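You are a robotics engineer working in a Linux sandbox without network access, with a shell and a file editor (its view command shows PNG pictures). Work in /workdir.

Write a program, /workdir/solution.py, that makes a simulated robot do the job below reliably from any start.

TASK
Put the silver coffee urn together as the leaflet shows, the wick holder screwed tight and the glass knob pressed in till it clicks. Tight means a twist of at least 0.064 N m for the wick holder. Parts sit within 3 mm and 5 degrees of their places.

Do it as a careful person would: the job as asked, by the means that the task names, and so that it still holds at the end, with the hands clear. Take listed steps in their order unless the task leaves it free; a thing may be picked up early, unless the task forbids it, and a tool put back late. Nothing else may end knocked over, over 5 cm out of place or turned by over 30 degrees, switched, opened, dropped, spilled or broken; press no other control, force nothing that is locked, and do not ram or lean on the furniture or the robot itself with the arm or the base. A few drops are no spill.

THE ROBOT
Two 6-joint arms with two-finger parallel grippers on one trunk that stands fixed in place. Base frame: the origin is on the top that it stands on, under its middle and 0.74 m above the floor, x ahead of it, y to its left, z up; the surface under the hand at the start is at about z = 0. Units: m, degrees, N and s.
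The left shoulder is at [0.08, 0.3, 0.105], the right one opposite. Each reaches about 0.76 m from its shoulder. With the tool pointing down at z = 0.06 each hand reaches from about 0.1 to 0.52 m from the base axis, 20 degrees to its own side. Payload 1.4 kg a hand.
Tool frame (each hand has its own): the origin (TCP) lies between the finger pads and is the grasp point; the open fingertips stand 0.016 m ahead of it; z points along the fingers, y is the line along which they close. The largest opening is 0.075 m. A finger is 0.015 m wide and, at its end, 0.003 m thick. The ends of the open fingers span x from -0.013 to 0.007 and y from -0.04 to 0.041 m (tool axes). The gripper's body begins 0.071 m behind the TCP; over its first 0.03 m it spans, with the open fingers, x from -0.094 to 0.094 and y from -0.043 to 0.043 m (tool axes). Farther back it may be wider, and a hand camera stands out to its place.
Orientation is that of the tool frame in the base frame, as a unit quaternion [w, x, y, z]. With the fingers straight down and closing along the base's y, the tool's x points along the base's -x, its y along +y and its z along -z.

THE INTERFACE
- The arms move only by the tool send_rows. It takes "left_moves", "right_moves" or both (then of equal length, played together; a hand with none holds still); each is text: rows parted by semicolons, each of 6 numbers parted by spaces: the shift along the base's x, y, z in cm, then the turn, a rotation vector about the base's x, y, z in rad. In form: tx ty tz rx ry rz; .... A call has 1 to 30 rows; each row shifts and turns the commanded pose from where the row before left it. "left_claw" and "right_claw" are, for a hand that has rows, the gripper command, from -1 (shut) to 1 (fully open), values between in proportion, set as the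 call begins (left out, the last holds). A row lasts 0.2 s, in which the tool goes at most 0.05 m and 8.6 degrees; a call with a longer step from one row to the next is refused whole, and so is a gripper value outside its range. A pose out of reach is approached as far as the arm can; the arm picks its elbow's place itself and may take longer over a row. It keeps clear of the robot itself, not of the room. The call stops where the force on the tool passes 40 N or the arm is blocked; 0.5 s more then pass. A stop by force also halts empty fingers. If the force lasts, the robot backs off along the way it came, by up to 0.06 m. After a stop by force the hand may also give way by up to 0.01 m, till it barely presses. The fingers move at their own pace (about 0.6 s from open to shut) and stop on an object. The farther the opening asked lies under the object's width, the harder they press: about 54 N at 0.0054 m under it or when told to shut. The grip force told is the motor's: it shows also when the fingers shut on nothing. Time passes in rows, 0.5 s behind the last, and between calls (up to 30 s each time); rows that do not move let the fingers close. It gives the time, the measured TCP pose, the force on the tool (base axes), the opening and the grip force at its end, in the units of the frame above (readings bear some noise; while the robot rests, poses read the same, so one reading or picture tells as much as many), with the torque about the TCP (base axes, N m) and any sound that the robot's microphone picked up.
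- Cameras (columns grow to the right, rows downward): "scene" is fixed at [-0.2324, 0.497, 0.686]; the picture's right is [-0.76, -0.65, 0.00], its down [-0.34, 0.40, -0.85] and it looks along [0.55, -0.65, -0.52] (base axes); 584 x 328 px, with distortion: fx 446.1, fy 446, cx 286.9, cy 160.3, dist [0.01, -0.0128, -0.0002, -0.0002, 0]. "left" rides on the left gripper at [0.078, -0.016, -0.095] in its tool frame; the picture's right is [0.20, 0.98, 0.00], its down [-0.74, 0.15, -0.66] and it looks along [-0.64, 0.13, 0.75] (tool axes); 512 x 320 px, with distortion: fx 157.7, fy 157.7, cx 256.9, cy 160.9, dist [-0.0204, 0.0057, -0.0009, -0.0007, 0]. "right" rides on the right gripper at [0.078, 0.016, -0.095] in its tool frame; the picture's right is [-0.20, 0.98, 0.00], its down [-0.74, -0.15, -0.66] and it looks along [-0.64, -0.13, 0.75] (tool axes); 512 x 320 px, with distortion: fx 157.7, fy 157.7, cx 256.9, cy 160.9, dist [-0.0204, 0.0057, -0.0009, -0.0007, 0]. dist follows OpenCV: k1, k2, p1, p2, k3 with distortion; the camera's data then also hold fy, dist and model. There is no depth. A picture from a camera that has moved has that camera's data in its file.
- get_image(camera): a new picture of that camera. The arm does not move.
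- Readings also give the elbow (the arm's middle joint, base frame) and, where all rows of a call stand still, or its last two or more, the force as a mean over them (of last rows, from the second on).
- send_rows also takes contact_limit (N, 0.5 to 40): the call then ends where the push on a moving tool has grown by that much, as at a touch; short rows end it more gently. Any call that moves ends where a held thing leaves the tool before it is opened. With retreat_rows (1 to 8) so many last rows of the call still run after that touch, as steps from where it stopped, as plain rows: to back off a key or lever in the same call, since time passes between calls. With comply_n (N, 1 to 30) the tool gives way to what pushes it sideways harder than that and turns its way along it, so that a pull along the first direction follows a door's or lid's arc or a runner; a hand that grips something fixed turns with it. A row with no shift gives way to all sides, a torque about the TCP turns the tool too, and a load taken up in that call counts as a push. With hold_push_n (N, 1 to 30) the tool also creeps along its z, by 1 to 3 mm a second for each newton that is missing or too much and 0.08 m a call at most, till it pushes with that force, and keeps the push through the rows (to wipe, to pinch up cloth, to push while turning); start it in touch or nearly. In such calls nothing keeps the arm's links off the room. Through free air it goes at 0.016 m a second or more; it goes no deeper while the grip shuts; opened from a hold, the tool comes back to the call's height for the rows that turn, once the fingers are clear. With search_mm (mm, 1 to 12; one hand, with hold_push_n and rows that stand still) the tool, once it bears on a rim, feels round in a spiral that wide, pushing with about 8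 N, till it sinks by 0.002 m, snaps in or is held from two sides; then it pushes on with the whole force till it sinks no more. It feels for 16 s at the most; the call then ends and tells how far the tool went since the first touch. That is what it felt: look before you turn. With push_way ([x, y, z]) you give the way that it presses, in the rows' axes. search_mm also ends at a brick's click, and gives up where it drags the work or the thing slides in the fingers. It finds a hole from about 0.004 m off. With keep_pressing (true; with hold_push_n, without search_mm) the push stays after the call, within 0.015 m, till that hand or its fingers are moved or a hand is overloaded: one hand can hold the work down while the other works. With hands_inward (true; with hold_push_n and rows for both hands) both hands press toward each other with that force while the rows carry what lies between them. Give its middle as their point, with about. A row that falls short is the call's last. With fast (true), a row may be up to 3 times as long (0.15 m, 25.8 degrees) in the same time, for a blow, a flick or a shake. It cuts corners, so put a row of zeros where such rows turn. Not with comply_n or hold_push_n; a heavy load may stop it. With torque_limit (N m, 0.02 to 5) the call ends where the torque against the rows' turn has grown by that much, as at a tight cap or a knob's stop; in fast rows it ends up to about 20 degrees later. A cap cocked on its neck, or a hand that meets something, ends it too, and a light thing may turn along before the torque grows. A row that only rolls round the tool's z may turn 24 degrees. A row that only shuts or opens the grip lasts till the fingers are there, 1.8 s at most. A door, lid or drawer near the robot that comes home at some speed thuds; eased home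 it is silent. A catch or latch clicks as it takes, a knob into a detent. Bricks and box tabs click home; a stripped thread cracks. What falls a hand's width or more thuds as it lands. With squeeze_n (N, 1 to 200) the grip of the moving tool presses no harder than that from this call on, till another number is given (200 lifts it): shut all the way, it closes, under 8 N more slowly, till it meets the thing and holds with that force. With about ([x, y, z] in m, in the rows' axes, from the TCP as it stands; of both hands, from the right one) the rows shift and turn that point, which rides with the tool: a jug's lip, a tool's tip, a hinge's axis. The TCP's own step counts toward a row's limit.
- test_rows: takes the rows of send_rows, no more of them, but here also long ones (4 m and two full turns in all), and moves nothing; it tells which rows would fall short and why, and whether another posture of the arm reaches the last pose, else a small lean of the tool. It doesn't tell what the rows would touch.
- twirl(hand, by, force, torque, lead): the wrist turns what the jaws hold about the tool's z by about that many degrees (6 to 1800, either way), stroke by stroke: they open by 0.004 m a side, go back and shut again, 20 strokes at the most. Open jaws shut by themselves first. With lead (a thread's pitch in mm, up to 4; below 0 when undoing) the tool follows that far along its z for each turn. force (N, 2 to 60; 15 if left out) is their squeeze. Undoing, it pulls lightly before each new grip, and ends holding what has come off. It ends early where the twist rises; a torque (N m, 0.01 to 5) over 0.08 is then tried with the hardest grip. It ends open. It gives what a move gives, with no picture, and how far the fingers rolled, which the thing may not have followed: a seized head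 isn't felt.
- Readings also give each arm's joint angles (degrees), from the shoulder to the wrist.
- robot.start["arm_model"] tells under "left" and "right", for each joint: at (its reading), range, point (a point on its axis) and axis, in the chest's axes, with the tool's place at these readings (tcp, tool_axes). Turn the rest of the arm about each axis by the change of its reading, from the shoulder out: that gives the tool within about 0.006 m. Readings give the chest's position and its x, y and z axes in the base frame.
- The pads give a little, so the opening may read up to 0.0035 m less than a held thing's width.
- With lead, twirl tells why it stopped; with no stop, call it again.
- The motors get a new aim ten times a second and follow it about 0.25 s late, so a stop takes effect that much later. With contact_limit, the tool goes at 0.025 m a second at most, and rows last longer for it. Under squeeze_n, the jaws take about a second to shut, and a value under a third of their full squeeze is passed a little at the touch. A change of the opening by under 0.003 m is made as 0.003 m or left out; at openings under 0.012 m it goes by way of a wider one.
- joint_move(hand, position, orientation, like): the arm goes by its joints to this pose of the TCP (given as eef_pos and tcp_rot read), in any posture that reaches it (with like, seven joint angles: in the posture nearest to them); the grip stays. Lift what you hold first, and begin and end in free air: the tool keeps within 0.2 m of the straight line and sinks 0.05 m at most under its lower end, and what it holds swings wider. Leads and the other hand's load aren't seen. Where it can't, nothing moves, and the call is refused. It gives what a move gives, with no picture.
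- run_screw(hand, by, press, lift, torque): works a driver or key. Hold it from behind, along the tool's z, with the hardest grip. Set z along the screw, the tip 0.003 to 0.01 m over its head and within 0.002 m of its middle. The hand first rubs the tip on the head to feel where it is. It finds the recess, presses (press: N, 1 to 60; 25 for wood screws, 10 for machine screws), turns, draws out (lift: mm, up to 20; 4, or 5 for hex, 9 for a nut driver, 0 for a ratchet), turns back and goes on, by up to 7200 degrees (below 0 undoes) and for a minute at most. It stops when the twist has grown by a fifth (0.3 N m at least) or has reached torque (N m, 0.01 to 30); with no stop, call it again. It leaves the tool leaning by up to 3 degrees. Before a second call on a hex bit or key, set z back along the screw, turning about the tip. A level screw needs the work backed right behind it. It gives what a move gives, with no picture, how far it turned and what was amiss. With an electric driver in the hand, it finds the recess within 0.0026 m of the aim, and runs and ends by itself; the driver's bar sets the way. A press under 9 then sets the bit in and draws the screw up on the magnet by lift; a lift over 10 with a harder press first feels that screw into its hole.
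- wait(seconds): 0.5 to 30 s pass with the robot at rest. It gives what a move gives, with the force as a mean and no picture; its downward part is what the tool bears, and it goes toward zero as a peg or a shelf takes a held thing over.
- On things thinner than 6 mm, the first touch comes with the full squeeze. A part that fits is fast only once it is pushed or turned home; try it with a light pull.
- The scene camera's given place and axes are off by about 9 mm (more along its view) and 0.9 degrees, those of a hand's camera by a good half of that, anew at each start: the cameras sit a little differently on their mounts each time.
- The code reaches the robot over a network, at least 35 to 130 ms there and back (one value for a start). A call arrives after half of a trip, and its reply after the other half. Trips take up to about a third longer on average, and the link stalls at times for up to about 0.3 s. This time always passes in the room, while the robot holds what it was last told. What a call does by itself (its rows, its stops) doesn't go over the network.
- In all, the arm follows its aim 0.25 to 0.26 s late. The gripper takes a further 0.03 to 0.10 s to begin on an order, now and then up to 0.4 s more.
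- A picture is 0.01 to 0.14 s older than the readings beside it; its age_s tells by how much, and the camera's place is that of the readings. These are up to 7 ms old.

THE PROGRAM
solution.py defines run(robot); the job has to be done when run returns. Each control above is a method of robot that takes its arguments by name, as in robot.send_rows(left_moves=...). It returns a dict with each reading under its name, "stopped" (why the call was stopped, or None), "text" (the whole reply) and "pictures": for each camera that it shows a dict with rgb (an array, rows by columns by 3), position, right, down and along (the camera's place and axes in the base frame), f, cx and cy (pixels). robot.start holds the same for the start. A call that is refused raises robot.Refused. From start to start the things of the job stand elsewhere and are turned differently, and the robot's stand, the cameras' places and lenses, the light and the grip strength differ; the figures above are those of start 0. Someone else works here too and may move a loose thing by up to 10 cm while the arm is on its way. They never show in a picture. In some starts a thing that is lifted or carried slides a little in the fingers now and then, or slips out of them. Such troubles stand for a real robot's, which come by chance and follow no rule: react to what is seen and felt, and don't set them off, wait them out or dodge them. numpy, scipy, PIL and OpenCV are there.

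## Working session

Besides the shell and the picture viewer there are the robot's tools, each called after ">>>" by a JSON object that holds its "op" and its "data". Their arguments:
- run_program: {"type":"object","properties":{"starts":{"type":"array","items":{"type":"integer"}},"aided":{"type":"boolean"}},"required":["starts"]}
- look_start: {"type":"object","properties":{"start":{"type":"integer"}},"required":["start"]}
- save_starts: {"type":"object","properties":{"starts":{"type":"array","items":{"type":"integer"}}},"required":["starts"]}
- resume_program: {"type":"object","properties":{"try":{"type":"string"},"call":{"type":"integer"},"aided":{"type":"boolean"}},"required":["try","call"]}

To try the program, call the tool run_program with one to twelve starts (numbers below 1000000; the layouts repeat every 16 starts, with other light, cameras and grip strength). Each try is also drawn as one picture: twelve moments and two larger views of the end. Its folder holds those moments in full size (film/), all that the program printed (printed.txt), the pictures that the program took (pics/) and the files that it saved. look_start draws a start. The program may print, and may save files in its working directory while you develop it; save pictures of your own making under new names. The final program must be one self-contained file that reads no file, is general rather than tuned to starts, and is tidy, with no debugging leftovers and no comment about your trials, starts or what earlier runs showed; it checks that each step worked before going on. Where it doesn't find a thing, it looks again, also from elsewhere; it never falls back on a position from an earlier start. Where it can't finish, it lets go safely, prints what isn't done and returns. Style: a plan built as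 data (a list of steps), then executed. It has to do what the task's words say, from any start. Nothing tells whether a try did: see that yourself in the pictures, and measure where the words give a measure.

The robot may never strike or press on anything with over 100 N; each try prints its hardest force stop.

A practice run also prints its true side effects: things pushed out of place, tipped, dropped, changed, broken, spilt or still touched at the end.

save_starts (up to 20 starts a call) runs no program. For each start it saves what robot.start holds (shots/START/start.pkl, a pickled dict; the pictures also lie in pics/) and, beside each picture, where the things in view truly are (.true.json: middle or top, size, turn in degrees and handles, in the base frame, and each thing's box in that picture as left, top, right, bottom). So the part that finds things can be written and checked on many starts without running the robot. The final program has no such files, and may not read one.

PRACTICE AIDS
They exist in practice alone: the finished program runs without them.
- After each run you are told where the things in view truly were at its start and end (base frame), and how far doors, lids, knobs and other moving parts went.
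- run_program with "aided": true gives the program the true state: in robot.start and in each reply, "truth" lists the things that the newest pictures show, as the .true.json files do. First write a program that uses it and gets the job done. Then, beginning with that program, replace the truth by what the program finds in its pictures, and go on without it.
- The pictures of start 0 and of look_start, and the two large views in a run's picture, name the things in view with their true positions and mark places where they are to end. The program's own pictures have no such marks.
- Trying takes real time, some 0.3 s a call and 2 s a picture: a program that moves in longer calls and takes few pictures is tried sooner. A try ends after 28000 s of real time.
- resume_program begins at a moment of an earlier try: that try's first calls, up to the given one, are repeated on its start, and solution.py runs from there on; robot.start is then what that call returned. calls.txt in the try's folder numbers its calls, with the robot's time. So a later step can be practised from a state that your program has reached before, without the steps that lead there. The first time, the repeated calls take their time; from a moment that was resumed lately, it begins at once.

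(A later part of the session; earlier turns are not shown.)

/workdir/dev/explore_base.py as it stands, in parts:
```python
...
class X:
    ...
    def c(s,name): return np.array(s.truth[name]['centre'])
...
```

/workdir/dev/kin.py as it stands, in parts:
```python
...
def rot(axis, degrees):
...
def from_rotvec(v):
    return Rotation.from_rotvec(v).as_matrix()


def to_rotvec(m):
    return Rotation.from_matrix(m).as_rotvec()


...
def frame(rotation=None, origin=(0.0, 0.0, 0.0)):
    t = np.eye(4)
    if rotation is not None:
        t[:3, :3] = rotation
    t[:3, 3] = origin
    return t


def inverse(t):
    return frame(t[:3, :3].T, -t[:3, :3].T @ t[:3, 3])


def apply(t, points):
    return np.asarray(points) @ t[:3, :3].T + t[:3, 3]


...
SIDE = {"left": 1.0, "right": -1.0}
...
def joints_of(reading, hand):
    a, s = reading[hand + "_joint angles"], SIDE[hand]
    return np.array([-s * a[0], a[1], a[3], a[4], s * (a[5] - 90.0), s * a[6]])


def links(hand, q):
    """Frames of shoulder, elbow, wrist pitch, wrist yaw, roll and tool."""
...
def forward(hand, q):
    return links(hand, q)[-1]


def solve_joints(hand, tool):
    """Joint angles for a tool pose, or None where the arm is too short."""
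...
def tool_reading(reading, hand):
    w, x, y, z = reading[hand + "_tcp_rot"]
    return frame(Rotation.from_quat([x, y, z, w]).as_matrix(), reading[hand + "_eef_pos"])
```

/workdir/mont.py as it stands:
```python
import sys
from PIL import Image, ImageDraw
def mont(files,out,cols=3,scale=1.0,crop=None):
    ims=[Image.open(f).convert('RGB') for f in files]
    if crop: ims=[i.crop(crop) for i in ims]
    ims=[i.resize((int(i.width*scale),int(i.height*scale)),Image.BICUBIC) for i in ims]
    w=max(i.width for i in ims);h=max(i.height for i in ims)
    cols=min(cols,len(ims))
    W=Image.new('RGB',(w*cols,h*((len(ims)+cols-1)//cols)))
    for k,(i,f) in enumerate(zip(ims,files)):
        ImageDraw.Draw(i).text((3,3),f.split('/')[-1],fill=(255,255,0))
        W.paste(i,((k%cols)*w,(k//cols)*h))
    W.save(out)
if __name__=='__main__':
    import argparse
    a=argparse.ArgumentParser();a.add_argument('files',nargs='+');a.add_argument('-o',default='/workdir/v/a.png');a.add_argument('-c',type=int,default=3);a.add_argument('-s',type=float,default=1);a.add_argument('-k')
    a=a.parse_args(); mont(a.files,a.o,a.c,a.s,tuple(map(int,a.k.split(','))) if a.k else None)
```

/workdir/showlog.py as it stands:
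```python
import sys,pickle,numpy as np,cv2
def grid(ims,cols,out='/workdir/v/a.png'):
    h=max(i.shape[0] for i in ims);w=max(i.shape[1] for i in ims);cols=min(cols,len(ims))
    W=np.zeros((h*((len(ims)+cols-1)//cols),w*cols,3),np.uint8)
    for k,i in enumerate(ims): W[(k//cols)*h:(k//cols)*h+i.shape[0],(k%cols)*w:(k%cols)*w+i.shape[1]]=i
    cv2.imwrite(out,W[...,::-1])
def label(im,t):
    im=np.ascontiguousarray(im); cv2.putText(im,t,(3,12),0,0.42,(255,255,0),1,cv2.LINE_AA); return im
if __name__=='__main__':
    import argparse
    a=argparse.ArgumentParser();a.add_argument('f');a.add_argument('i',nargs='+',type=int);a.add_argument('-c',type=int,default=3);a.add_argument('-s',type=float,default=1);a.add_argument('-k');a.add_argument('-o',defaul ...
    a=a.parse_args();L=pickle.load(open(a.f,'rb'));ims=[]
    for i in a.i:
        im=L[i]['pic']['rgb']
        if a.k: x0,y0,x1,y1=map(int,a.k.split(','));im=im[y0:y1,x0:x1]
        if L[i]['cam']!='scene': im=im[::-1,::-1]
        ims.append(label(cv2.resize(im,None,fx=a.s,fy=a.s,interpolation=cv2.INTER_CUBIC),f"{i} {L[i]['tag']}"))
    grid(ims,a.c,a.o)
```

View /workdir/v/a.png

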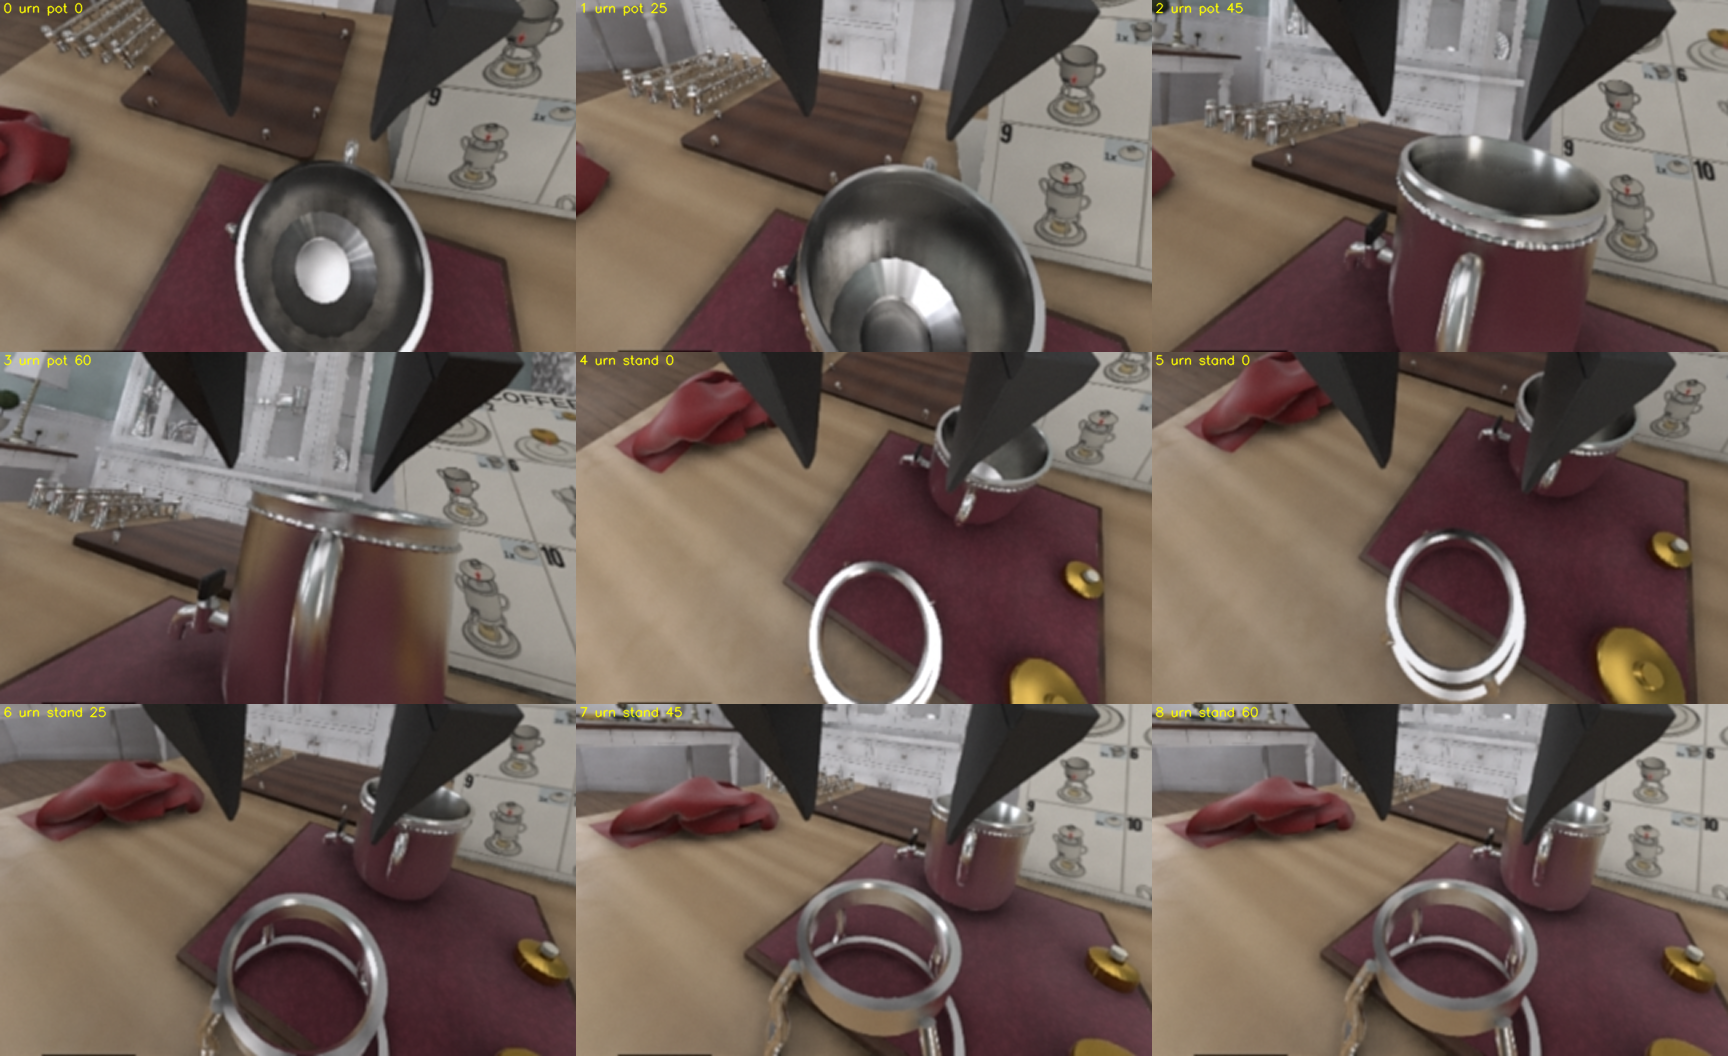

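View /workdir/v/b.png

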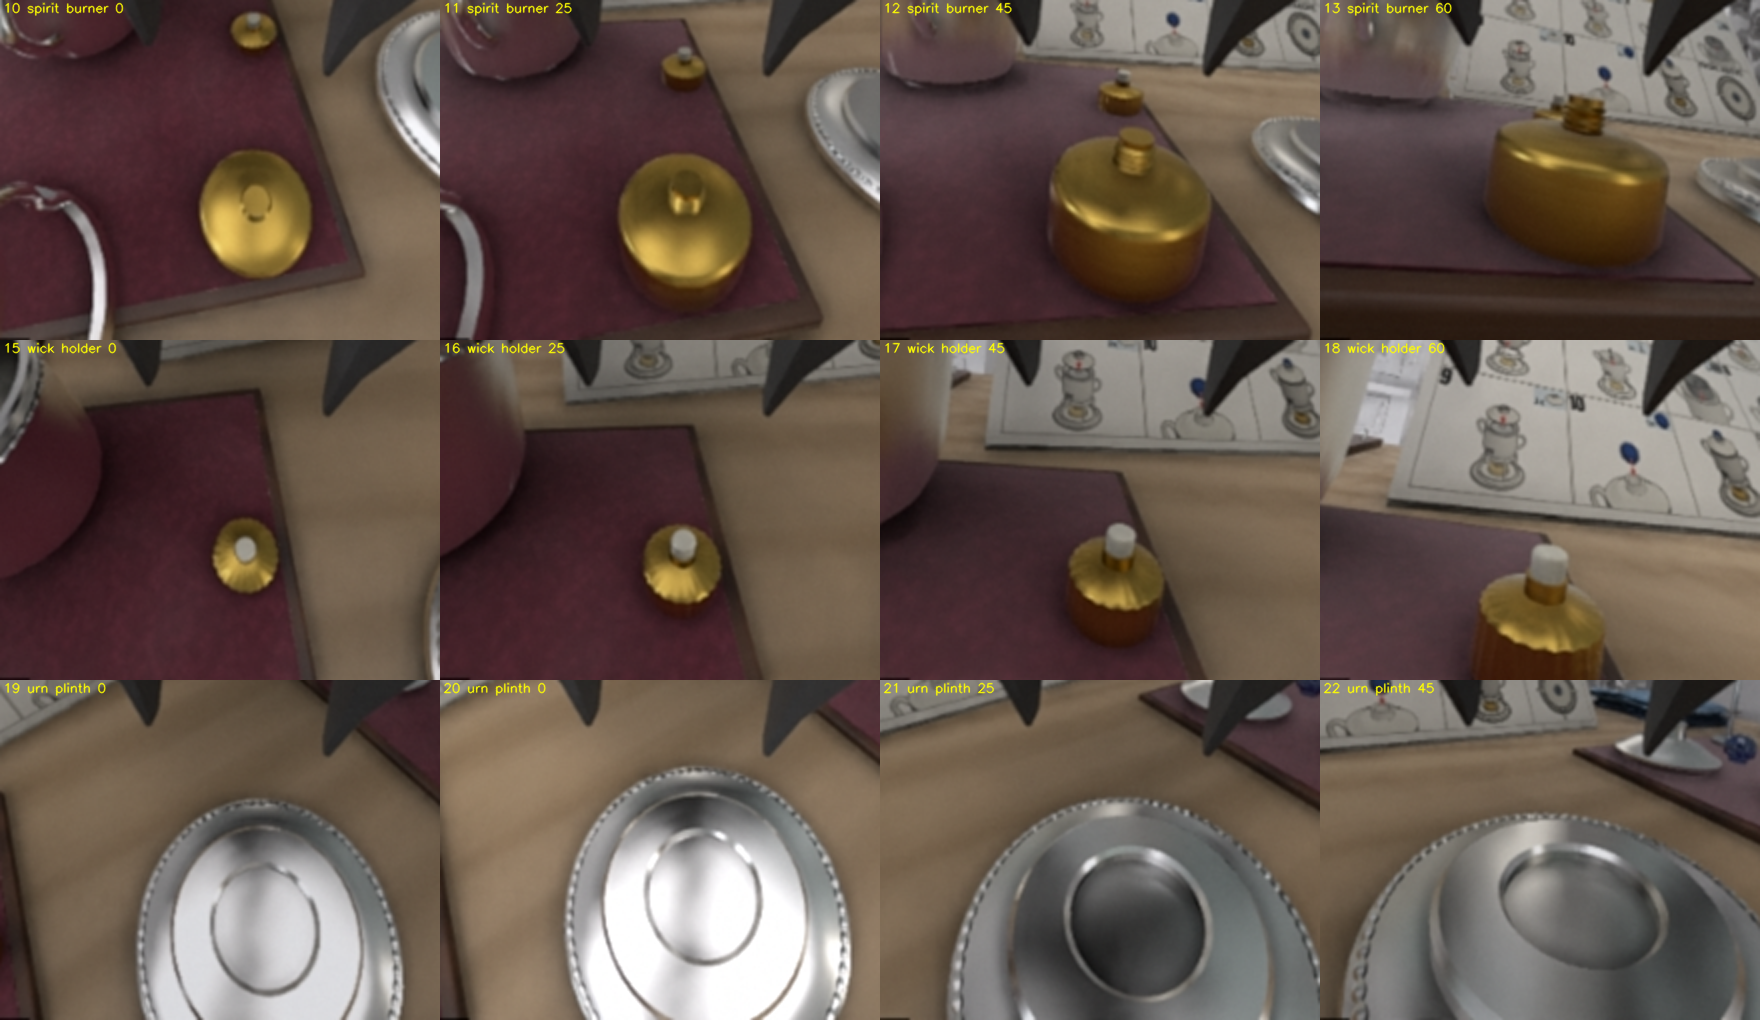

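```bash
cd /workdir; python3 showlog.py runs/003_start3/log.pkl 31 32 33 34 35 36 37 38 40 41 45 46 49 50 51 52 -c 4 -s 2.0 -k 150,0,370,150 -o v/b.png
```

```text
(no output)
```

View /workdir/v/b.png

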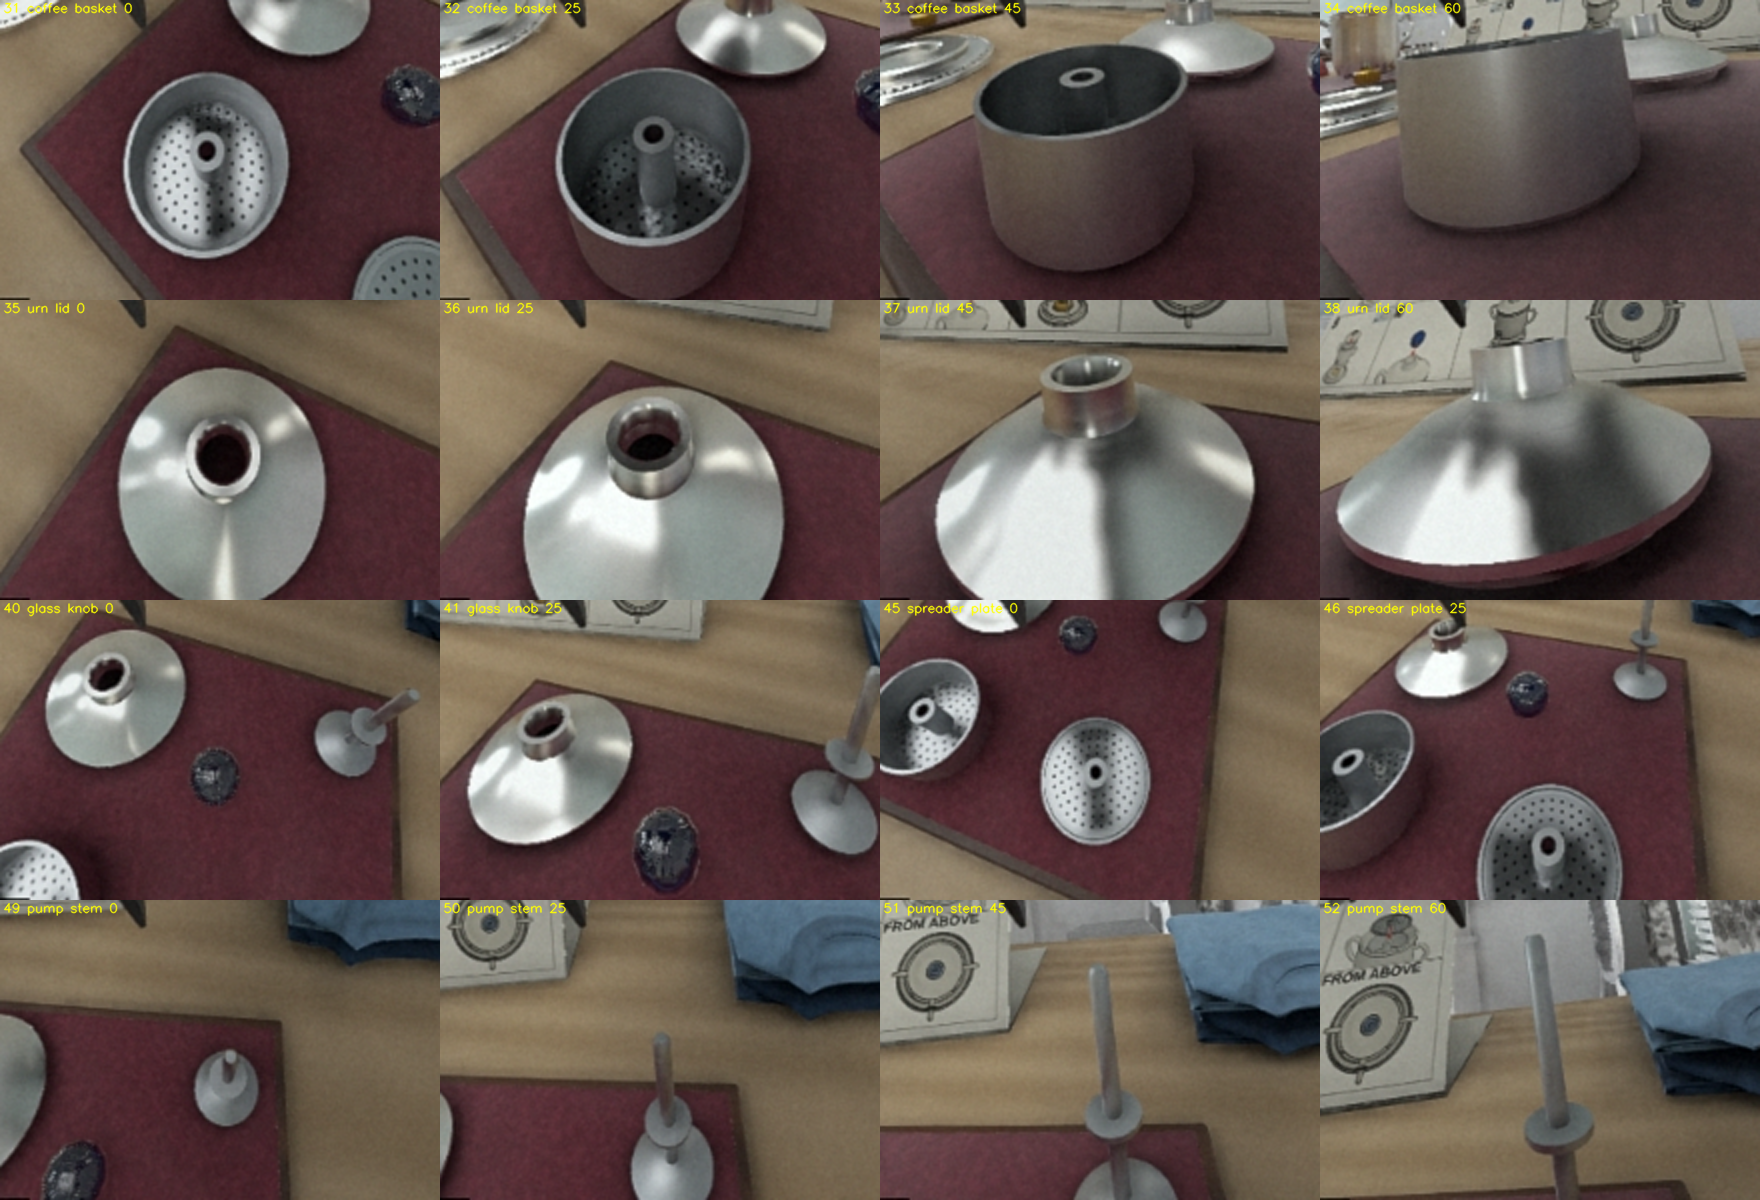

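```bash
cd /workdir
cat > sfm.py <<'E'
import sys; sys.path.insert(0,'/workdir/dev')
from kin import *
import pickle,cv2,scipy.sparse as sp, scipy.sparse.linalg as spl
np.set_printoptions(precision=4,suppress=True,linewidth=200)
def K_of(p): return np.array([[p['f'],0,p['cx']],[0,p['fy'],p['cy']],[0,0,1.]])
def camT(p):
    M=np.array([p['right'],p['down'],p['along']]).T; u,_,v=np.linalg.svd(M); return frame(u@v,p['position'])
def feats(p,mask):
    g=cv2.cvtColor(p['rgb'],cv2.COLOR_RGB2GRAY)
    s=cv2.SIFT_create(1500,contrastThreshold=0.012,enable_precise_upscale=True)
    k,d=s.detectAndCompute(g,mask)
    uv=np.array([a.pt for a in k]); d=np.sqrt(d/d.sum(1,keepdims=True))
    n=cv2.undistortPoints(uv[:,None],K_of(p),np.array(p['dist']))[:,0]
    return uv,n,d.astype(np.float32),np.array([a.size for a in k])
def gmask(L,h):
    S=np.array([cv2.cvtColor(l['pic']['rgb'],cv2.COLOR_RGB2GRAY) for l in L if l['cam']==h])
    m=(np.percentile(S,90,axis=0)<90).astype(np.uint8); m[:120]=0
    return 255*(1-cv2.dilate(m,np.ones((11,11),np.uint8)))
def skew(v):
    o=np.zeros(v.shape[:-1]+(3,3));o[...,0,1]=-v[...,2];o[...,0,2]=v[...,1];o[...,1,0]=v[...,2];o[...,1,2]=-v[...,0];o[...,2,0]=-v[...,1];o[...,2,1]=v[...,0];return o
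def tracks(L):
    M={h:gmask(L,h) for h in set(l['cam'] for l in L)}
    F=[feats(l['pic'],M[l['cam']]) for l in L]; T=[camT(l['pic']) for l in L]
    par={}
    def find(a):
        while par.setdefault(a,a)!=a: par[a]=par[par[a]]; a=par[a]
        return a
    for i in range(len(L)):
        for j in range(i):
            S=F[i][2]@F[j][2].T; a=np.argmax(S,1); b=np.argmax(S,0); top=np.partition(S,-2,axis=1)[:,-2:]
            d=np.sqrt(np.maximum(2-2*top,0)); ok=(b[a]==np.arange(len(a)))&(d[:,1]<0.75*d[:,0])
            ii=np.nonzero(ok)[0]; jj=a[ii]
            if len(ii)<18: continue
            E,inl=cv2.findEssentialMat(F[i][1][ii],F[j][1][jj],np.eye(3),cv2.USAC_MAGSAC,0.999,0.7/158)
            if inl is None or inl.sum()<16: continue
            for u,v in zip(ii[inl[:,0]>0],jj[inl[:,0]>0]): par[find((i,u))]=find((j,v))
    G={}
    for a in list(par): G.setdefault(find(a),[]).append(a)
    tr=[g for g in G.values() if len(g)>=3 and len(set(a for a,_ in g))==len(g)]
    ci=np.array([a for g in tr for a,_ in g]); pi=np.array([k for k,g in enumerate(tr) for _ in g]); ob=np.array([F[a][1][b] for g in tr for a,b in g])
    return T,ci,pi,ob
def triang(T,ci,pi,ob):
    T=np.array(T); d=np.einsum('nij,nj->ni',T[ci,:3,:3],np.c_[ob,np.ones(len(ob))]); d/=np.linalg.norm(d,axis=1,keepdims=True)
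    n=pi.max()+1; A=np.eye(3)-d[:,:,None]*d[:,None,:]; H=np.zeros((n,3,3)); b=np.zeros((n,3)); c=np.zeros((n,3)); md=np.zeros((n,3))
    np.add.at(H,pi,A); np.add.at(b,pi,np.einsum('nij,nj->ni',A,T[ci,:3,3])); np.add.at(c,pi,T[ci,:3,3]); np.add.at(md,pi,d)
    cnt=np.bincount(pi)[:,None]; c/=cnt; md/=cnt; g=c+md*1.0
    X=np.linalg.solve(H+1e-4*np.eye(3),(b+1e-4*g)[...,None])[...,0]
    bad=np.sum((X-c)*md,1)<0.05; X[bad]=(c+md*2)[bad]; return X
def ba(T0,ci,pi,ob,sig=(0.006,0.05),T=None,X=None,scales=(30,20,10,10,5,5,3,3,2,2,1,1,1,.6,.6,.6,.6,.6,.6,.6)):
    T0=np.array(T0); T=T0.copy() if T is None else T.copy(); X=triang(T,ci,pi,ob) if X is None else X.copy(); nc=len(T); n=len(X)
    for it,sc in enumerate(scales):
        Rm=T[ci,:3,:3]; D=X[pi]-T[ci,:3,3]; P=np.einsum('nji,nj->ni',Rm,D); z=np.maximum(P[:,2],0.02)
        r=(P[:,:2]/z[:,None]-ob)*158; e=np.linalg.norm(r,axis=1); w=np.sqrt(1/(1+(e/sc)**2))/0.4*(P[:,2]>0.02)
        Jp=np.zeros((len(z),2,3));Jp[:,0,0]=Jp[:,1,1]=1/z;Jp[:,:,2]=-P[:,:2]/z[:,None]**2; Jp*=158*w[:,None,None]
        JX=Jp@Rm.transpose(0,2,1); Jc=np.concatenate([-JX,JX@skew(D)],2); r=r*w[:,None]
        V=np.zeros((n,3,3));np.add.at(V,pi,JX.transpose(0,2,1)@JX); dist=np.zeros(n); dist[pi]=z; V+=np.eye(3)*(1/(0.3*dist**1.0)**2)[:,None,None]
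        gx=np.zeros((n,3));np.add.at(gx,pi,np.einsum('nij,ni->nj',JX,r))
        U=np.zeros((nc,6,6));np.add.at(U,ci,Jc.transpose(0,2,1)@Jc); gc=np.zeros((nc,6));np.add.at(gc,ci,np.einsum('nij,ni->nj',Jc,r))
        pw=np.repeat(1/np.array(sig)**2,3); U+=np.diag(pw); gc+=pw*np.array([np.r_[a[:3,3]-b[:3,3],to_rotvec(a[:3,:3]@b[:3,:3].T)] for a,b in zip(T,T0)])
        Wb=Jc.transpose(0,2,1)@JX; rows=(ci[:,None,None]*6+np.arange(6)[None,:,None])+np.zeros((1,1,3),int); cols=pi[:,None,None]*3+np.arange(3)[None,None,:]+np.zeros((1,6,1),int)
        Vi=np.linalg.inv(V); W=sp.csr_matrix((Wb.ravel(),(rows.ravel(),cols.ravel())),(nc*6,n*3)); Y=sp.csr_matrix(((Wb@Vi[pi]).ravel(),(rows.ravel(),cols.ravel())),(nc*6,n*3))
        S=sp.block_diag(list(U)).toarray()-(Y@W.T).toarray(); dc=-np.linalg.solve(S,gc.ravel()-Y@gx.ravel()); dx=-np.einsum('nij,nj->ni',Vi,gx+(W.T@dc).reshape(-1,3))
        for k,d in enumerate(dc.reshape(-1,6)): T[k,:3,3]+=d[:3]; T[k,:3,:3]=from_rotvec(d[3:])@T[k,:3,:3]
        X+=dx
    print('median',np.median(e),'inl',(e<1).mean(),len(e))
    return T,X,e,S
if __name__=='__main__':
    L=pickle.load(open(sys.argv[1]+'/log.pkl','rb')); L=[l for l in L if l['cam']!='scene']
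    T0,ci,pi,ob=tracks(L); print(len(ci),pi.max())
    T,X,e,S=ba(T0,ci,pi,ob)
    T,X,e,S=ba(T0,ci,pi,ob,T=T,scales=(3,2,1,1,.6,.6,.6,.6,.6,.6))
    pickle.dump(dict(T=T,X=X,ci=ci,pi=pi,ob=ob,e=e,T0=T0,S=S),open(sys.argv[1]+'/sfm.pkl','wb'))
    for k,l in enumerate(L):
        h=l['cam'];tool=tool_reading(l['reading'],h); tt=T[k]@inverse(T0[k])@tool
        print(k,h[0],(e[ci==k]<1).sum(),np.round(joints_of(l['reading'],h)),'tcp',np.round((tt[:3,3]-tool[:3,3])*1000,1),'rot(tool)',np.round(np.degrees(to_rotvec(tool[:3,:3].T@tt[:3,:3])),2))
E
time python3 sfm.py runs/003_start3
```

```text
13599 2525
median 0.2337720993883492 inl 0.9060960364732701 13599
median 0.23489899188710972 inl 0.9046253400985367 13599
0 l 75 [ 8. 28. 68. 82. -0. -2.] tcp [-0.1 -0.8  6.9] rot(tool) [-2.28  0.83 -0.61]
1 l 188 [ 9.  5. 99. 52. -1. -2.] tcp [-2.6 -1.1  1.9] rot(tool) [-1.94  1.3  -0.79]
2 l 199 [ 10. -21. 131.  25.  -2.  -2.] tcp [-2.3 -0.2 -4.1] rot(tool) [-1.69  1.25 -1.2 ]
3 l 130 [ 10. -34. 147.   6.  -3.  -2.] tcp [-1.9  0.1 -7.5] rot(tool) [-1.65  1.26 -1.45]
4 l 95 [ 19.  -2. 101.  80.   0.  -2.] tcp [-0.3 -0.4  3.6] rot(tool) [-1.95  0.71 -0.51]
5 l 88 [ 19.  -4. 108.  76.   0.  -2.] tcp [ 0.2 -0.4  3.5] rot(tool) [-1.96  0.84 -0.52]
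6 l 206 [ 21. -29. 127.  58.  -2.  -4.] tcp [-2.8 -1.2 -1.2] rot(tool) [-1.57  1.27 -0.95]
7 l 265 [ 23. -44. 136.  53.  -3.  -5.] tcp [-2.6 -1.  -4.4] rot(tool) [-1.52  1.21 -1.26]
8 l 269 [ 23. -44. 136.  53.  -3.  -5.] tcp [-2.6 -1.  -4.4] rot(tool) [-1.5   1.19 -1.25]
9 l 78 [-18.   4. 103.  73.   0.  -2.] tcp [5.4 7.6 4.9] rot(tool) [-3.05  0.76 -0.86]
10 l 54 [-19.   4. 114.  63.  -0.  -3.] tcp [6.4 8.3 5.8] rot(tool) [-3.08  1.09 -0.87]
11 l 109 [-18. -23. 135.  43.  -1.  -3.] tcp [ 4.   8.6 -0.3] rot(tool) [-2.62  1.15 -0.48]
12 l 185 [-16. -46. 154.  27.  -4.  -3.] tcp [ 2.9  7.9 -5.3] rot(tool) [-2.28  1.17 -0.67]
13 l 140 [-13. -66. 166.  20.  -7.  -4.] tcp [ 5.5  7.9 -7.5] rot(tool) [-2.03  0.68 -0.89]
14 l 102 [-16.  24.  79.  77.  -0.  -2.] tcp [3.9 5.8 6.7] rot(tool) [-2.91  0.84 -0.72]
15 l 76 [-16.  24.  88.  68.   0.  -2.] tcp [4.  6.2 6.7] rot(tool) [-3.    1.08 -0.76]
16 l 141 [-16.  -1. 118.  38.  -0.  -2.] tcp [1.3 6.1 1.3] rot(tool) [-2.69  1.1  -0.49]
17 l 311 [-15. -19. 141.  11.  -2.  -2.] tcp [ 1.7  6.  -3.3] rot(tool) [-2.15  1.19 -0.63]
18 l 233 [-15. -28. 156. -12.  -3.  -2.] tcp [ 3.1  5.  -6.4] rot(tool) [-1.84  1.07 -0.79]
19 l 114 [-43.  28.  78.  74.   0.  -2.] tcp [9.3 9.6 4.9] rot(tool) [-3.77  1.22 -0.82]
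20 l 77 [-44.  28.  84.  70.  -0.  -2.] tcp [10.1 10.6  5.1] rot(tool) [-3.7   1.59 -0.94]
21 l 132 [-44.   2. 116.  37.  -1.  -2.] tcp [ 7.1 11.7 -0.5] rot(tool) [-3.36  1.67 -0.18]
22 l 162 [-43. -15. 139.  11.  -2.  -2.] tcp [ 7.2 12.2 -5.3] rot(tool) [-2.8   1.68 -0.1 ]
23 l 142 [-42. -23. 155. -12.  -3.  -2.] tcp [ 8.5 11.4 -8.3] rot(tool) [-2.42  1.69 -0.21]
24 l 503 [-18.  -9. 133.   1.   6.   4.] tcp [-0.7  4.8 -3.9] rot(tool) [-2.16  1.   -0.45]
25 l 440 [-14.  -3. 108.  20.   4.   3.] tcp [-2.6  3.5 -3.8] rot(tool) [-2.13  1.1  -0.64]
26 l 343 [-13.   8.  81.  36.   2.   2.] tcp [-5.   2.3 -4.1] rot(tool) [-2.09  1.2  -0.72]
27 l 554 [-32.  -1. 126.   2.  18.  12.] tcp [ 0.4  8.8 -2.9] rot(tool) [-2.63  0.51 -0.  ]
28 l 582 [-28.   3. 102.  21.  14.  10.] tcp [-3.   5.2 -3.3] rot(tool) [-2.41  0.63 -0.05]
29 l 421 [-24.  14.  72.  39.  12.   8.] tcp [-5.1  3.7 -3.1] rot(tool) [-2.33  0.82 -0.19]
30 r 45 [44. 24. 78. 78. -0.  2.] tcp [ 1.  -2.9  2.4] rot(tool) [ 1.84  1.36 -1.4 ]
31 r 24 [45. 24. 88. 68.  0.  2.] tcp [ 2.3 -3.1  2.7] rot(tool) [ 1.85  1.2  -1.38]
32 r 70 [ 45.  -1. 118.  38.   1.   2.] tcp [-1.1 -4.3 -2. ] rot(tool) [ 1.88  1.65 -2.27]
33 r 114 [ 44. -18. 142.  12.   2.   2.] tcp [ 0.2 -4.3 -5.6] rot(tool) [ 1.7   1.67 -2.53]
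34 r 108 [ 42. -27. 157. -10.   4.   2.] tcp [ 1.1 -2.3 -9. ] rot(tool) [ 1.46  1.62 -2.77]
35 r 84 [35. 48. 50. 83. -0.  1.] tcp [-1.1 -1.5  4.2] rot(tool) [ 1.6   1.09 -1.76]
36 r 90 [34. 19. 95. 42.  1.  2.] tcp [-3.2 -3.2 -0.3] rot(tool) [ 1.71  1.53 -2.2 ]
37 r 159 [ 34.   3. 124.   9.   2.   2.] tcp [-1.8 -3.3 -4.1] rot(tool) [ 1.61  1.56 -2.48]
38 r 163 [ 34.  -4. 140. -17.   2.   1.] tcp [-1.5 -1.8 -7.3] rot(tool) [ 1.3   1.51 -2.77]
39 r 220 [26. 32. 63. 85. -0.  2.] tcp [-2.4  1.2  5.3] rot(tool) [ 1.38  0.98 -1.69]
40 r 215 [25. 30. 67. 83. -0.  2.] tcp [-2.6  1.1  5. ] rot(tool) [ 1.45  1.14 -1.77]
41 r 220 [ 25.   3. 102.  50.   1.   2.] tcp [-4.6 -0.1 -0.2] rot(tool) [ 1.43  1.29 -2.09]
42 r 326 [ 25. -15. 126.  24.   2.   2.] tcp [-4.1  0.8 -4.4] rot(tool) [ 1.25  1.29 -2.35]
43 r 347 [ 24. -25. 143.   3.   3.   2.] tcp [-2.8  1.4 -7.2] rot(tool) [ 1.17  1.26 -2.51]
44 r 212 [25. 12. 91. 77. -0.  2.] tcp [-2.3  0.5  4.3] rot(tool) [ 1.41  0.97 -1.56]
45 r 186 [26. 11. 94. 76. -0.  2.] tcp [-1.6  0.4  3.8] rot(tool) [ 1.38  1.05 -1.46]
46 r 219 [ 25. -15. 118.  52.   1.   2.] tcp [-4.3  0.7 -0.8] rot(tool) [ 1.47  1.16 -2.11]
47 r 310 [ 24. -36. 138.  33.   3.   3.] tcp [-4.1  0.8 -5.5] rot(tool) [ 1.32  1.19 -2.38]
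48 r 319 [ 22. -51. 152.  19.   5.   3.] tcp [-2.3  2.4 -8.4] rot(tool) [ 1.14  1.13 -2.42]
49 r 113 [11. 35. 58. 87. -0.  2.] tcp [-3.5  4.1  5.8] rot(tool) [ 1.05  0.7  -1.83]
50 r 244 [10.  8. 96. 53.  1.  2.] tcp [-5.7  4.2  0.7] rot(tool) [ 1.14  1.08 -1.95]
51 r 245 [ 10. -12. 124.  23.   2.   2.] tcp [-5.1  3.9 -3.6] rot(tool) [ 1.08  1.07 -2.06]
52 r 201 [ 10. -21. 140.   1.   2.   2.] tcp [-3.5  4.6 -6.2] rot(tool) [ 1.01  1.16 -2.09]
53 r 273 [ 38.  10. 112.  10. -30. -25.] tcp [-0.8 -1.3 -3.9] rot(tool) [ 1.84  0.39 -3.24]
54 r 319 [ 36.  11.  97.  23. -29. -23.] tcp [-3.6  1.7 -4.3] rot(tool) [ 1.59  0.47 -3.32]
55 r 307 [ 32.  21.  65.  43. -26. -20.] tcp [-5.5  2.6 -4.5] rot(tool) [ 1.54  0.61 -3.21]
56 r 334 [ 48.  25.  92.  20. -38. -33.] tcp [ 0.7 -3.3 -4.5] rot(tool) [ 2.01  0.09 -3.66]
57 r 421 [ 46.  26.  75.  34. -36. -31.] tcp [-2.1 -0.5 -5.1] rot(tool) [ 1.82  0.16 -3.69]
real	0m23.631s
user	0m42.451s
sys	0m1.219s
```

```bash
cd /workdir; cat > fitk.py <<'E'
from sfm import *
from scipy.optimize import least_squares
run=sys.argv[1]
L=pickle.load(open(run+'/log.pkl','rb')); L=[l for l in L if l['cam']!='scene']; D=pickle.load(open(run+'/sfm.pkl','rb'))
T=D['T'];T0=D['T0']
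def se(v): return frame(from_rotvec(v[3:6]),v[:3])
def torques(h,q):
    F=links(h,q); 
    m=[(1.2,apply(F[0],[0,0,0.132])),(1.0,apply(F[1],[0.12,0,0.05])),(0.4,apply(F[2],[0,0,-0.05])),(0.35,apply(F[3],[0,0,-0.02])),(0.6,apply(F[4],[-0.02,0,-0.08]))]
    ax=[F[0][:3,1],F[1][:3,1],F[2][:3,1],F[3][:3,0],F[4][:3,2]]
    return np.r_[0,[sum(np.cross(p-F[i][:3,3],[0,0,-9.81*mm])@ax[i] for mm,p in m[i:]) for i in range(5)]]
for h in SIDE:
    idx=[k for k,l in enumerate(L) if l['cam']==h]
    if not idx: continue
    Q=np.array([joints_of(L[k]['reading'],h) for k in idx]); Q2=np.array([solve_joints(h,tool_reading(L[k]['reading'],h)) for k in idx])
    C=[inverse(tool_reading(L[k]['reading'],h))@T0[k] for k in idx]
    Cm=frame(Rotation.from_matrix([c[:3,:3] for c in C]).mean().as_matrix(),np.mean([c[:3,3] for c in C],0)); print(h,Cm)
    Q3=np.array([solve_joints(h,T0[k]@inverse(Cm)) for k in idx]); print('q diffs',(Q3-Q).std(0),(Q3-Q).mean(0))
    Q=Q3; tau=np.array([torques(h,q) for q in Q]); dq=np.sign(np.diff(Q,axis=0,prepend=Q[:1]))
    for opts in ('','g','gs','gb','gsb','gl','gslb'):
        def res(x,pr=True):
            G=se(x[:6]); r=[]
            for n,k in enumerate(idx):
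                q=Q[n]+x[7:13]
                if 'g' in opts: q=q+x[19:25]*tau[n]
                if 's' in opts: q=q+x[25:31]*(Q[n]-Q.mean(0))/100
                if 'b' in opts: q=q+x[31:37]*dq[n]
                P=forward(h,q)@Cm@se(x[13:19])
                if 'l' in opts:
                    F=links(h,q); P[:3,3]+=x[37]*F[0][:3,2]+x[38]*F[1][:3,0]+x[39]*F[2][:3,2]+x[40]*F[0][:3,1]
                t=T[k].copy(); t[:3,3]=(t[:3,3]-[0.3,0,0.1])*(1+x[6]); t=G@t; t[:3,3]+=[0.3,0,0.1]
                r.append(np.r_[(t[:3,3]-P[:3,3])*1000,np.degrees(to_rotvec(t[:3,:3]@P[:3,:3].T))*4])
            r=np.array(r)
            if not pr: return r
            return np.r_[r.ravel(),x[:3]*10,x[3:6],x[7:13]*0.03,x[13:16]*30,x[16:19]*10,x[19:37]*0.03,x[37:]*10]
        s=least_squares(res,np.zeros(41)); x=s.x; r=res(x,False)
        print(opts,'rms mm',r[:,:3].std(0).round(2),'deg',(r[:,3:].std(0)/4).round(3),'G',(x[:3]*1000).round(1),np.degrees(x[3:6]).round(2),x[6].round(4))
        print('    off',x[7:13].round(2),'cam',(x[13:16]*1000).round(1),np.degrees(x[16:19]).round(2),'g',x[19:25].round(2),'s',x[25:31].round(2),'b',x[31:37].round(2),'l',(x[37:]*1000).round(1))
E
time python3 fitk.py runs/003_start3
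```

```text
left [[ 0.2019 -0.7381 -0.6438  0.078 ]
 [ 0.9794  0.1517  0.1333 -0.0165]
 [-0.0007 -0.6575  0.7535 -0.095 ]
 [ 0.      0.      0.      1.    ]]
q diffs [0.0613 0.0681 0.1016 0.0702 0.0491 0.0449] [ 0.0158 -0.0106 -0.0136  0.0245 -0.0323 -0.0179]
 rms mm [0.51 0.53 0.33] deg [0.086 0.18  0.093] G [-6.   6.  -0.3] [-0.03  1.73  1.19] 0.0097
    off [0.31 0.46 0.3  1.93 1.17 1.18] cam [ 6.1  3.4 -4.9] [-0.26  1.29  0.57] g [0. 0. 0. 0. 0. 0.] s [0. 0. 0. 0. 0. 0.] b [0. 0. 0. 0. 0. 0.] l [0. 0. 0. 0.]
g rms mm [0.41 0.49 0.31] deg [0.068 0.141 0.096] G [-6.4  6.2 -1.3] [0.04 1.77 1.27] 0.0088
    off [0.33 0.12 0.42 1.77 2.41 1.28] cam [ 4.8  2.4 -5.3] [ 0.12  0.39 -0.11] g [-0.    0.05 -0.02  0.39  0.62 -0.63] s [0. 0. 0. 0. 0. 0.] b [0. 0. 0. 0. 0. 0.] l [0. 0. 0. 0.]
gs rms mm [0.43 0.49 0.31] deg [0.063 0.111 0.084] G [-6.5  6.5 -2.8] [0.02 1.76 1.24] 0.0071
    off [ 0.3   1.54 -0.87  1.39  2.54  1.28] cam [ 4.9  1.1 -5.8] [ 0.37  0.33 -0.16] g [ 0.   -0.29  0.25  0.42  3.82 -2.18] s [-0.2   3.84 -0.22 -0.05  1.63 -0.63] b [0. 0. 0. 0. 0. 0.] l [0. 0. 0. 0.]
gb rms mm [0.35 0.29 0.3 ] deg [0.048 0.135 0.049] G [-6.2  6.2 -1.2] [0.09 1.75 1.27] 0.0085
    off [0.32 0.06 0.09 2.11 2.23 1.29] cam [ 4.9  2.4 -4.3] [-0.17  0.54  0.02] g [0.   0.06 0.03 0.35 1.46 1.88] s [-0.  0.  0. -0. -0.  0.] b [-0.13 -0.03 -0.02 -0.06 -0.05 -0.03] l [0. 0. 0. 0.]
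gsb rms mm [0.36 0.3  0.29] deg [0.047 0.1   0.046] G [-6.8  6.9 -2.8] [0.03 1.75 1.25] 0.0058
    off [ 0.3   1.44 -0.73  2.33  2.22  1.34] cam [ 4.9  1.7 -2.4] [-0.74  0.45 -0.07] g [-0.   -0.28  0.24  0.5   6.97  1.85] s [-0.05  3.7  -0.34  0.11  1.79  1.48] b [-0.13 -0.04 -0.04 -0.09 -0.04 -0.03] l [0. 0. 0. 0.]
gl rms mm [0.38 0.46 0.32] deg [0.068 0.141 0.095] G [-24.8  29.4  -1. ] [0.03 1.76 1.23] -0.0707
    off [0.3  0.09 2.64 0.35 2.38 1.3 ] cam [ 3.7 12.  -2.7] [ 0.14  0.38 -0.07] g [ 0.    0.04 -0.2   0.54  0.62 -0.79] s [-0. -0. -0.  0.  0.  0.] b [ 0. -0. -0. -0. -0. -0.] l [-21.  -21.    7.3   0.4]
gslb rms mm [0.34 0.28 0.29] deg [0.046 0.097 0.046] G [-20.2  23.8  -2.9] [0.01 1.74 1.23] -0.0522
    off [0.28 1.59 0.38 1.75 1.88 1.44] cam [ 3.1 10.1 -0.1] [-1.29  0.55  0.12] g [ 0.   -0.31  0.21  0.63  6.45  2.  ] s [-0.06  4.2  -0.13  0.37  0.94  2.33] b [-0.13 -0.05 -0.05 -0.08 -0.04 -0.03] l [-15.9 -16.    3.7   1.5]
right [[-0.2035 -0.7376 -0.6439  0.0776]
 [ 0.9791 -0.1534 -0.1337  0.0166]
 [-0.0001 -0.6576  0.7534 -0.0953]
 [ 0.      0.      0.      1.    ]]
q diffs [0.08   0.0666 0.112  0.1139 0.0653 0.0374] [ 0.0107 -0.0118  0.014  -0.0021  0.0118 -0.0074]
 rms mm [0.51 0.58 0.37] deg [0.097 0.14  0.125] G [-5.3 -4.7 -0.1] [ 0.24  1.68 -0.47] 0.0097
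    off [-0.8   0.59  0.1   2.01  0.03  1.67] cam [ 4.1  0.4 -5.4] [-0.25 -0.17 -0.57] g [0. 0. 0. 0. 0. 0.] s [0. 0. 0. 0. 0. 0.] b [0. 0. 0. 0. 0. 0.] l [0. 0. 0. 0.]
g rms mm [0.45 0.53 0.32] deg [0.071 0.068 0.111] G [-5.8 -5.3 -1.6] [ 0.18  1.72 -0.47] 0.0093
    off [-0.73  0.17 -0.35  1.88 -0.52  1.61] cam [ 4.  -0.8 -4.9] [-0.08  0.17 -0.27] g [-0.    0.05  0.1   0.36  1.15  2.13] s [0. 0. 0. 0. 0. 0.] b [0. 0. 0. 0. 0. 0.] l [0. 0. 0. 0.]
gs rms mm [0.45 0.5  0.27] deg [0.071 0.065 0.101] G [-5.6 -5.3 -2.9] [ 0.16  1.77 -0.4 ] 0.0087
    off [-0.66  0.83 -0.62  2.27 -0.19  1.6 ] cam [ 3.6 -1.1 -3.3] [-0.64  0.08 -0.31] g [-0.   -0.03  0.14  0.37 -3.32  2.36] s [-0.43  0.86  0.16  0.14 -3.17  0.88] b [0. 0. 0. 0. 0. 0.] l [0. 0. 0. 0.]
gb rms mm [0.27 0.33 0.3 ] deg [0.052 0.05  0.065] G [-5.9 -5.4 -2.1] [ 0.12  1.73 -0.4 ] 0.0087
    off [-0.76  0.29 -0.33  2.   -0.4   1.66] cam [ 3.7 -0.8 -4.7] [-0.29  0.05 -0.35] g [0.   0.05 0.08 0.31 2.06 2.95] s [ 0. -0. -0. -0.  0. -0.] b [-0.15 -0.05  0.   -0.04 -0.02 -0.  ] l [0. 0. 0. 0.]
gsb rms mm [0.28 0.33 0.29] deg [0.052 0.049 0.059] G [-5.8 -5.4 -3. ] [ 0.12  1.75 -0.38] 0.0084
    off [-0.72  0.65 -0.4   2.11 -0.28  1.65] cam [ 3.4 -1.1 -3.9] [-0.57  0.01 -0.36] g [-0.    0.01  0.1   0.39  1.16  3.19] s [-0.21  0.51  0.09  0.19 -0.87  0.45] b [-0.14 -0.05  0.   -0.03 -0.02 -0.01] l [0. 0. 0. 0.]
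gl rms mm [0.39 0.46 0.3 ] deg [0.071 0.071 0.11 ] G [-29.1 -34.7  -1.6] [ 0.17  1.78 -0.39] -0.092
    off [-0.65  0.43  2.33 -0.04 -0.39  1.69] cam [ 3.5 10.5 -0.9] [-0.04  0.02 -0.3 ] g [-0.    0.04 -0.1   0.49  1.06  2.73] s [ 0.  0.  0. -0. -0.  0.] b [-0.  0.  0.  0.  0. -0.] l [-26.2 -26.8  10.4   0.4]
gslb rms mm [0.22 0.27 0.26] deg [0.048 0.048 0.055] G [-32.3 -38.6  -3.2] [ 0.1   1.72 -0.32] -0.1071
    off [-0.68  0.34  2.22 -0.92 -0.48  1.81] cam [ 3.3 13.5 -2.1] [ 0.32 -0.01 -0.31] g [ 0.    0.07 -0.04  0.75  0.18  2.69] s [-0.37  0.37  0.64  0.79 -0.25 -1.24] b [-0.14 -0.05  0.01 -0.03 -0.02 -0.01] l [-31.4 -31.   10.2   0.8]
real	0m25.099s
user	0m40.559s
sys	0m0.083s
```

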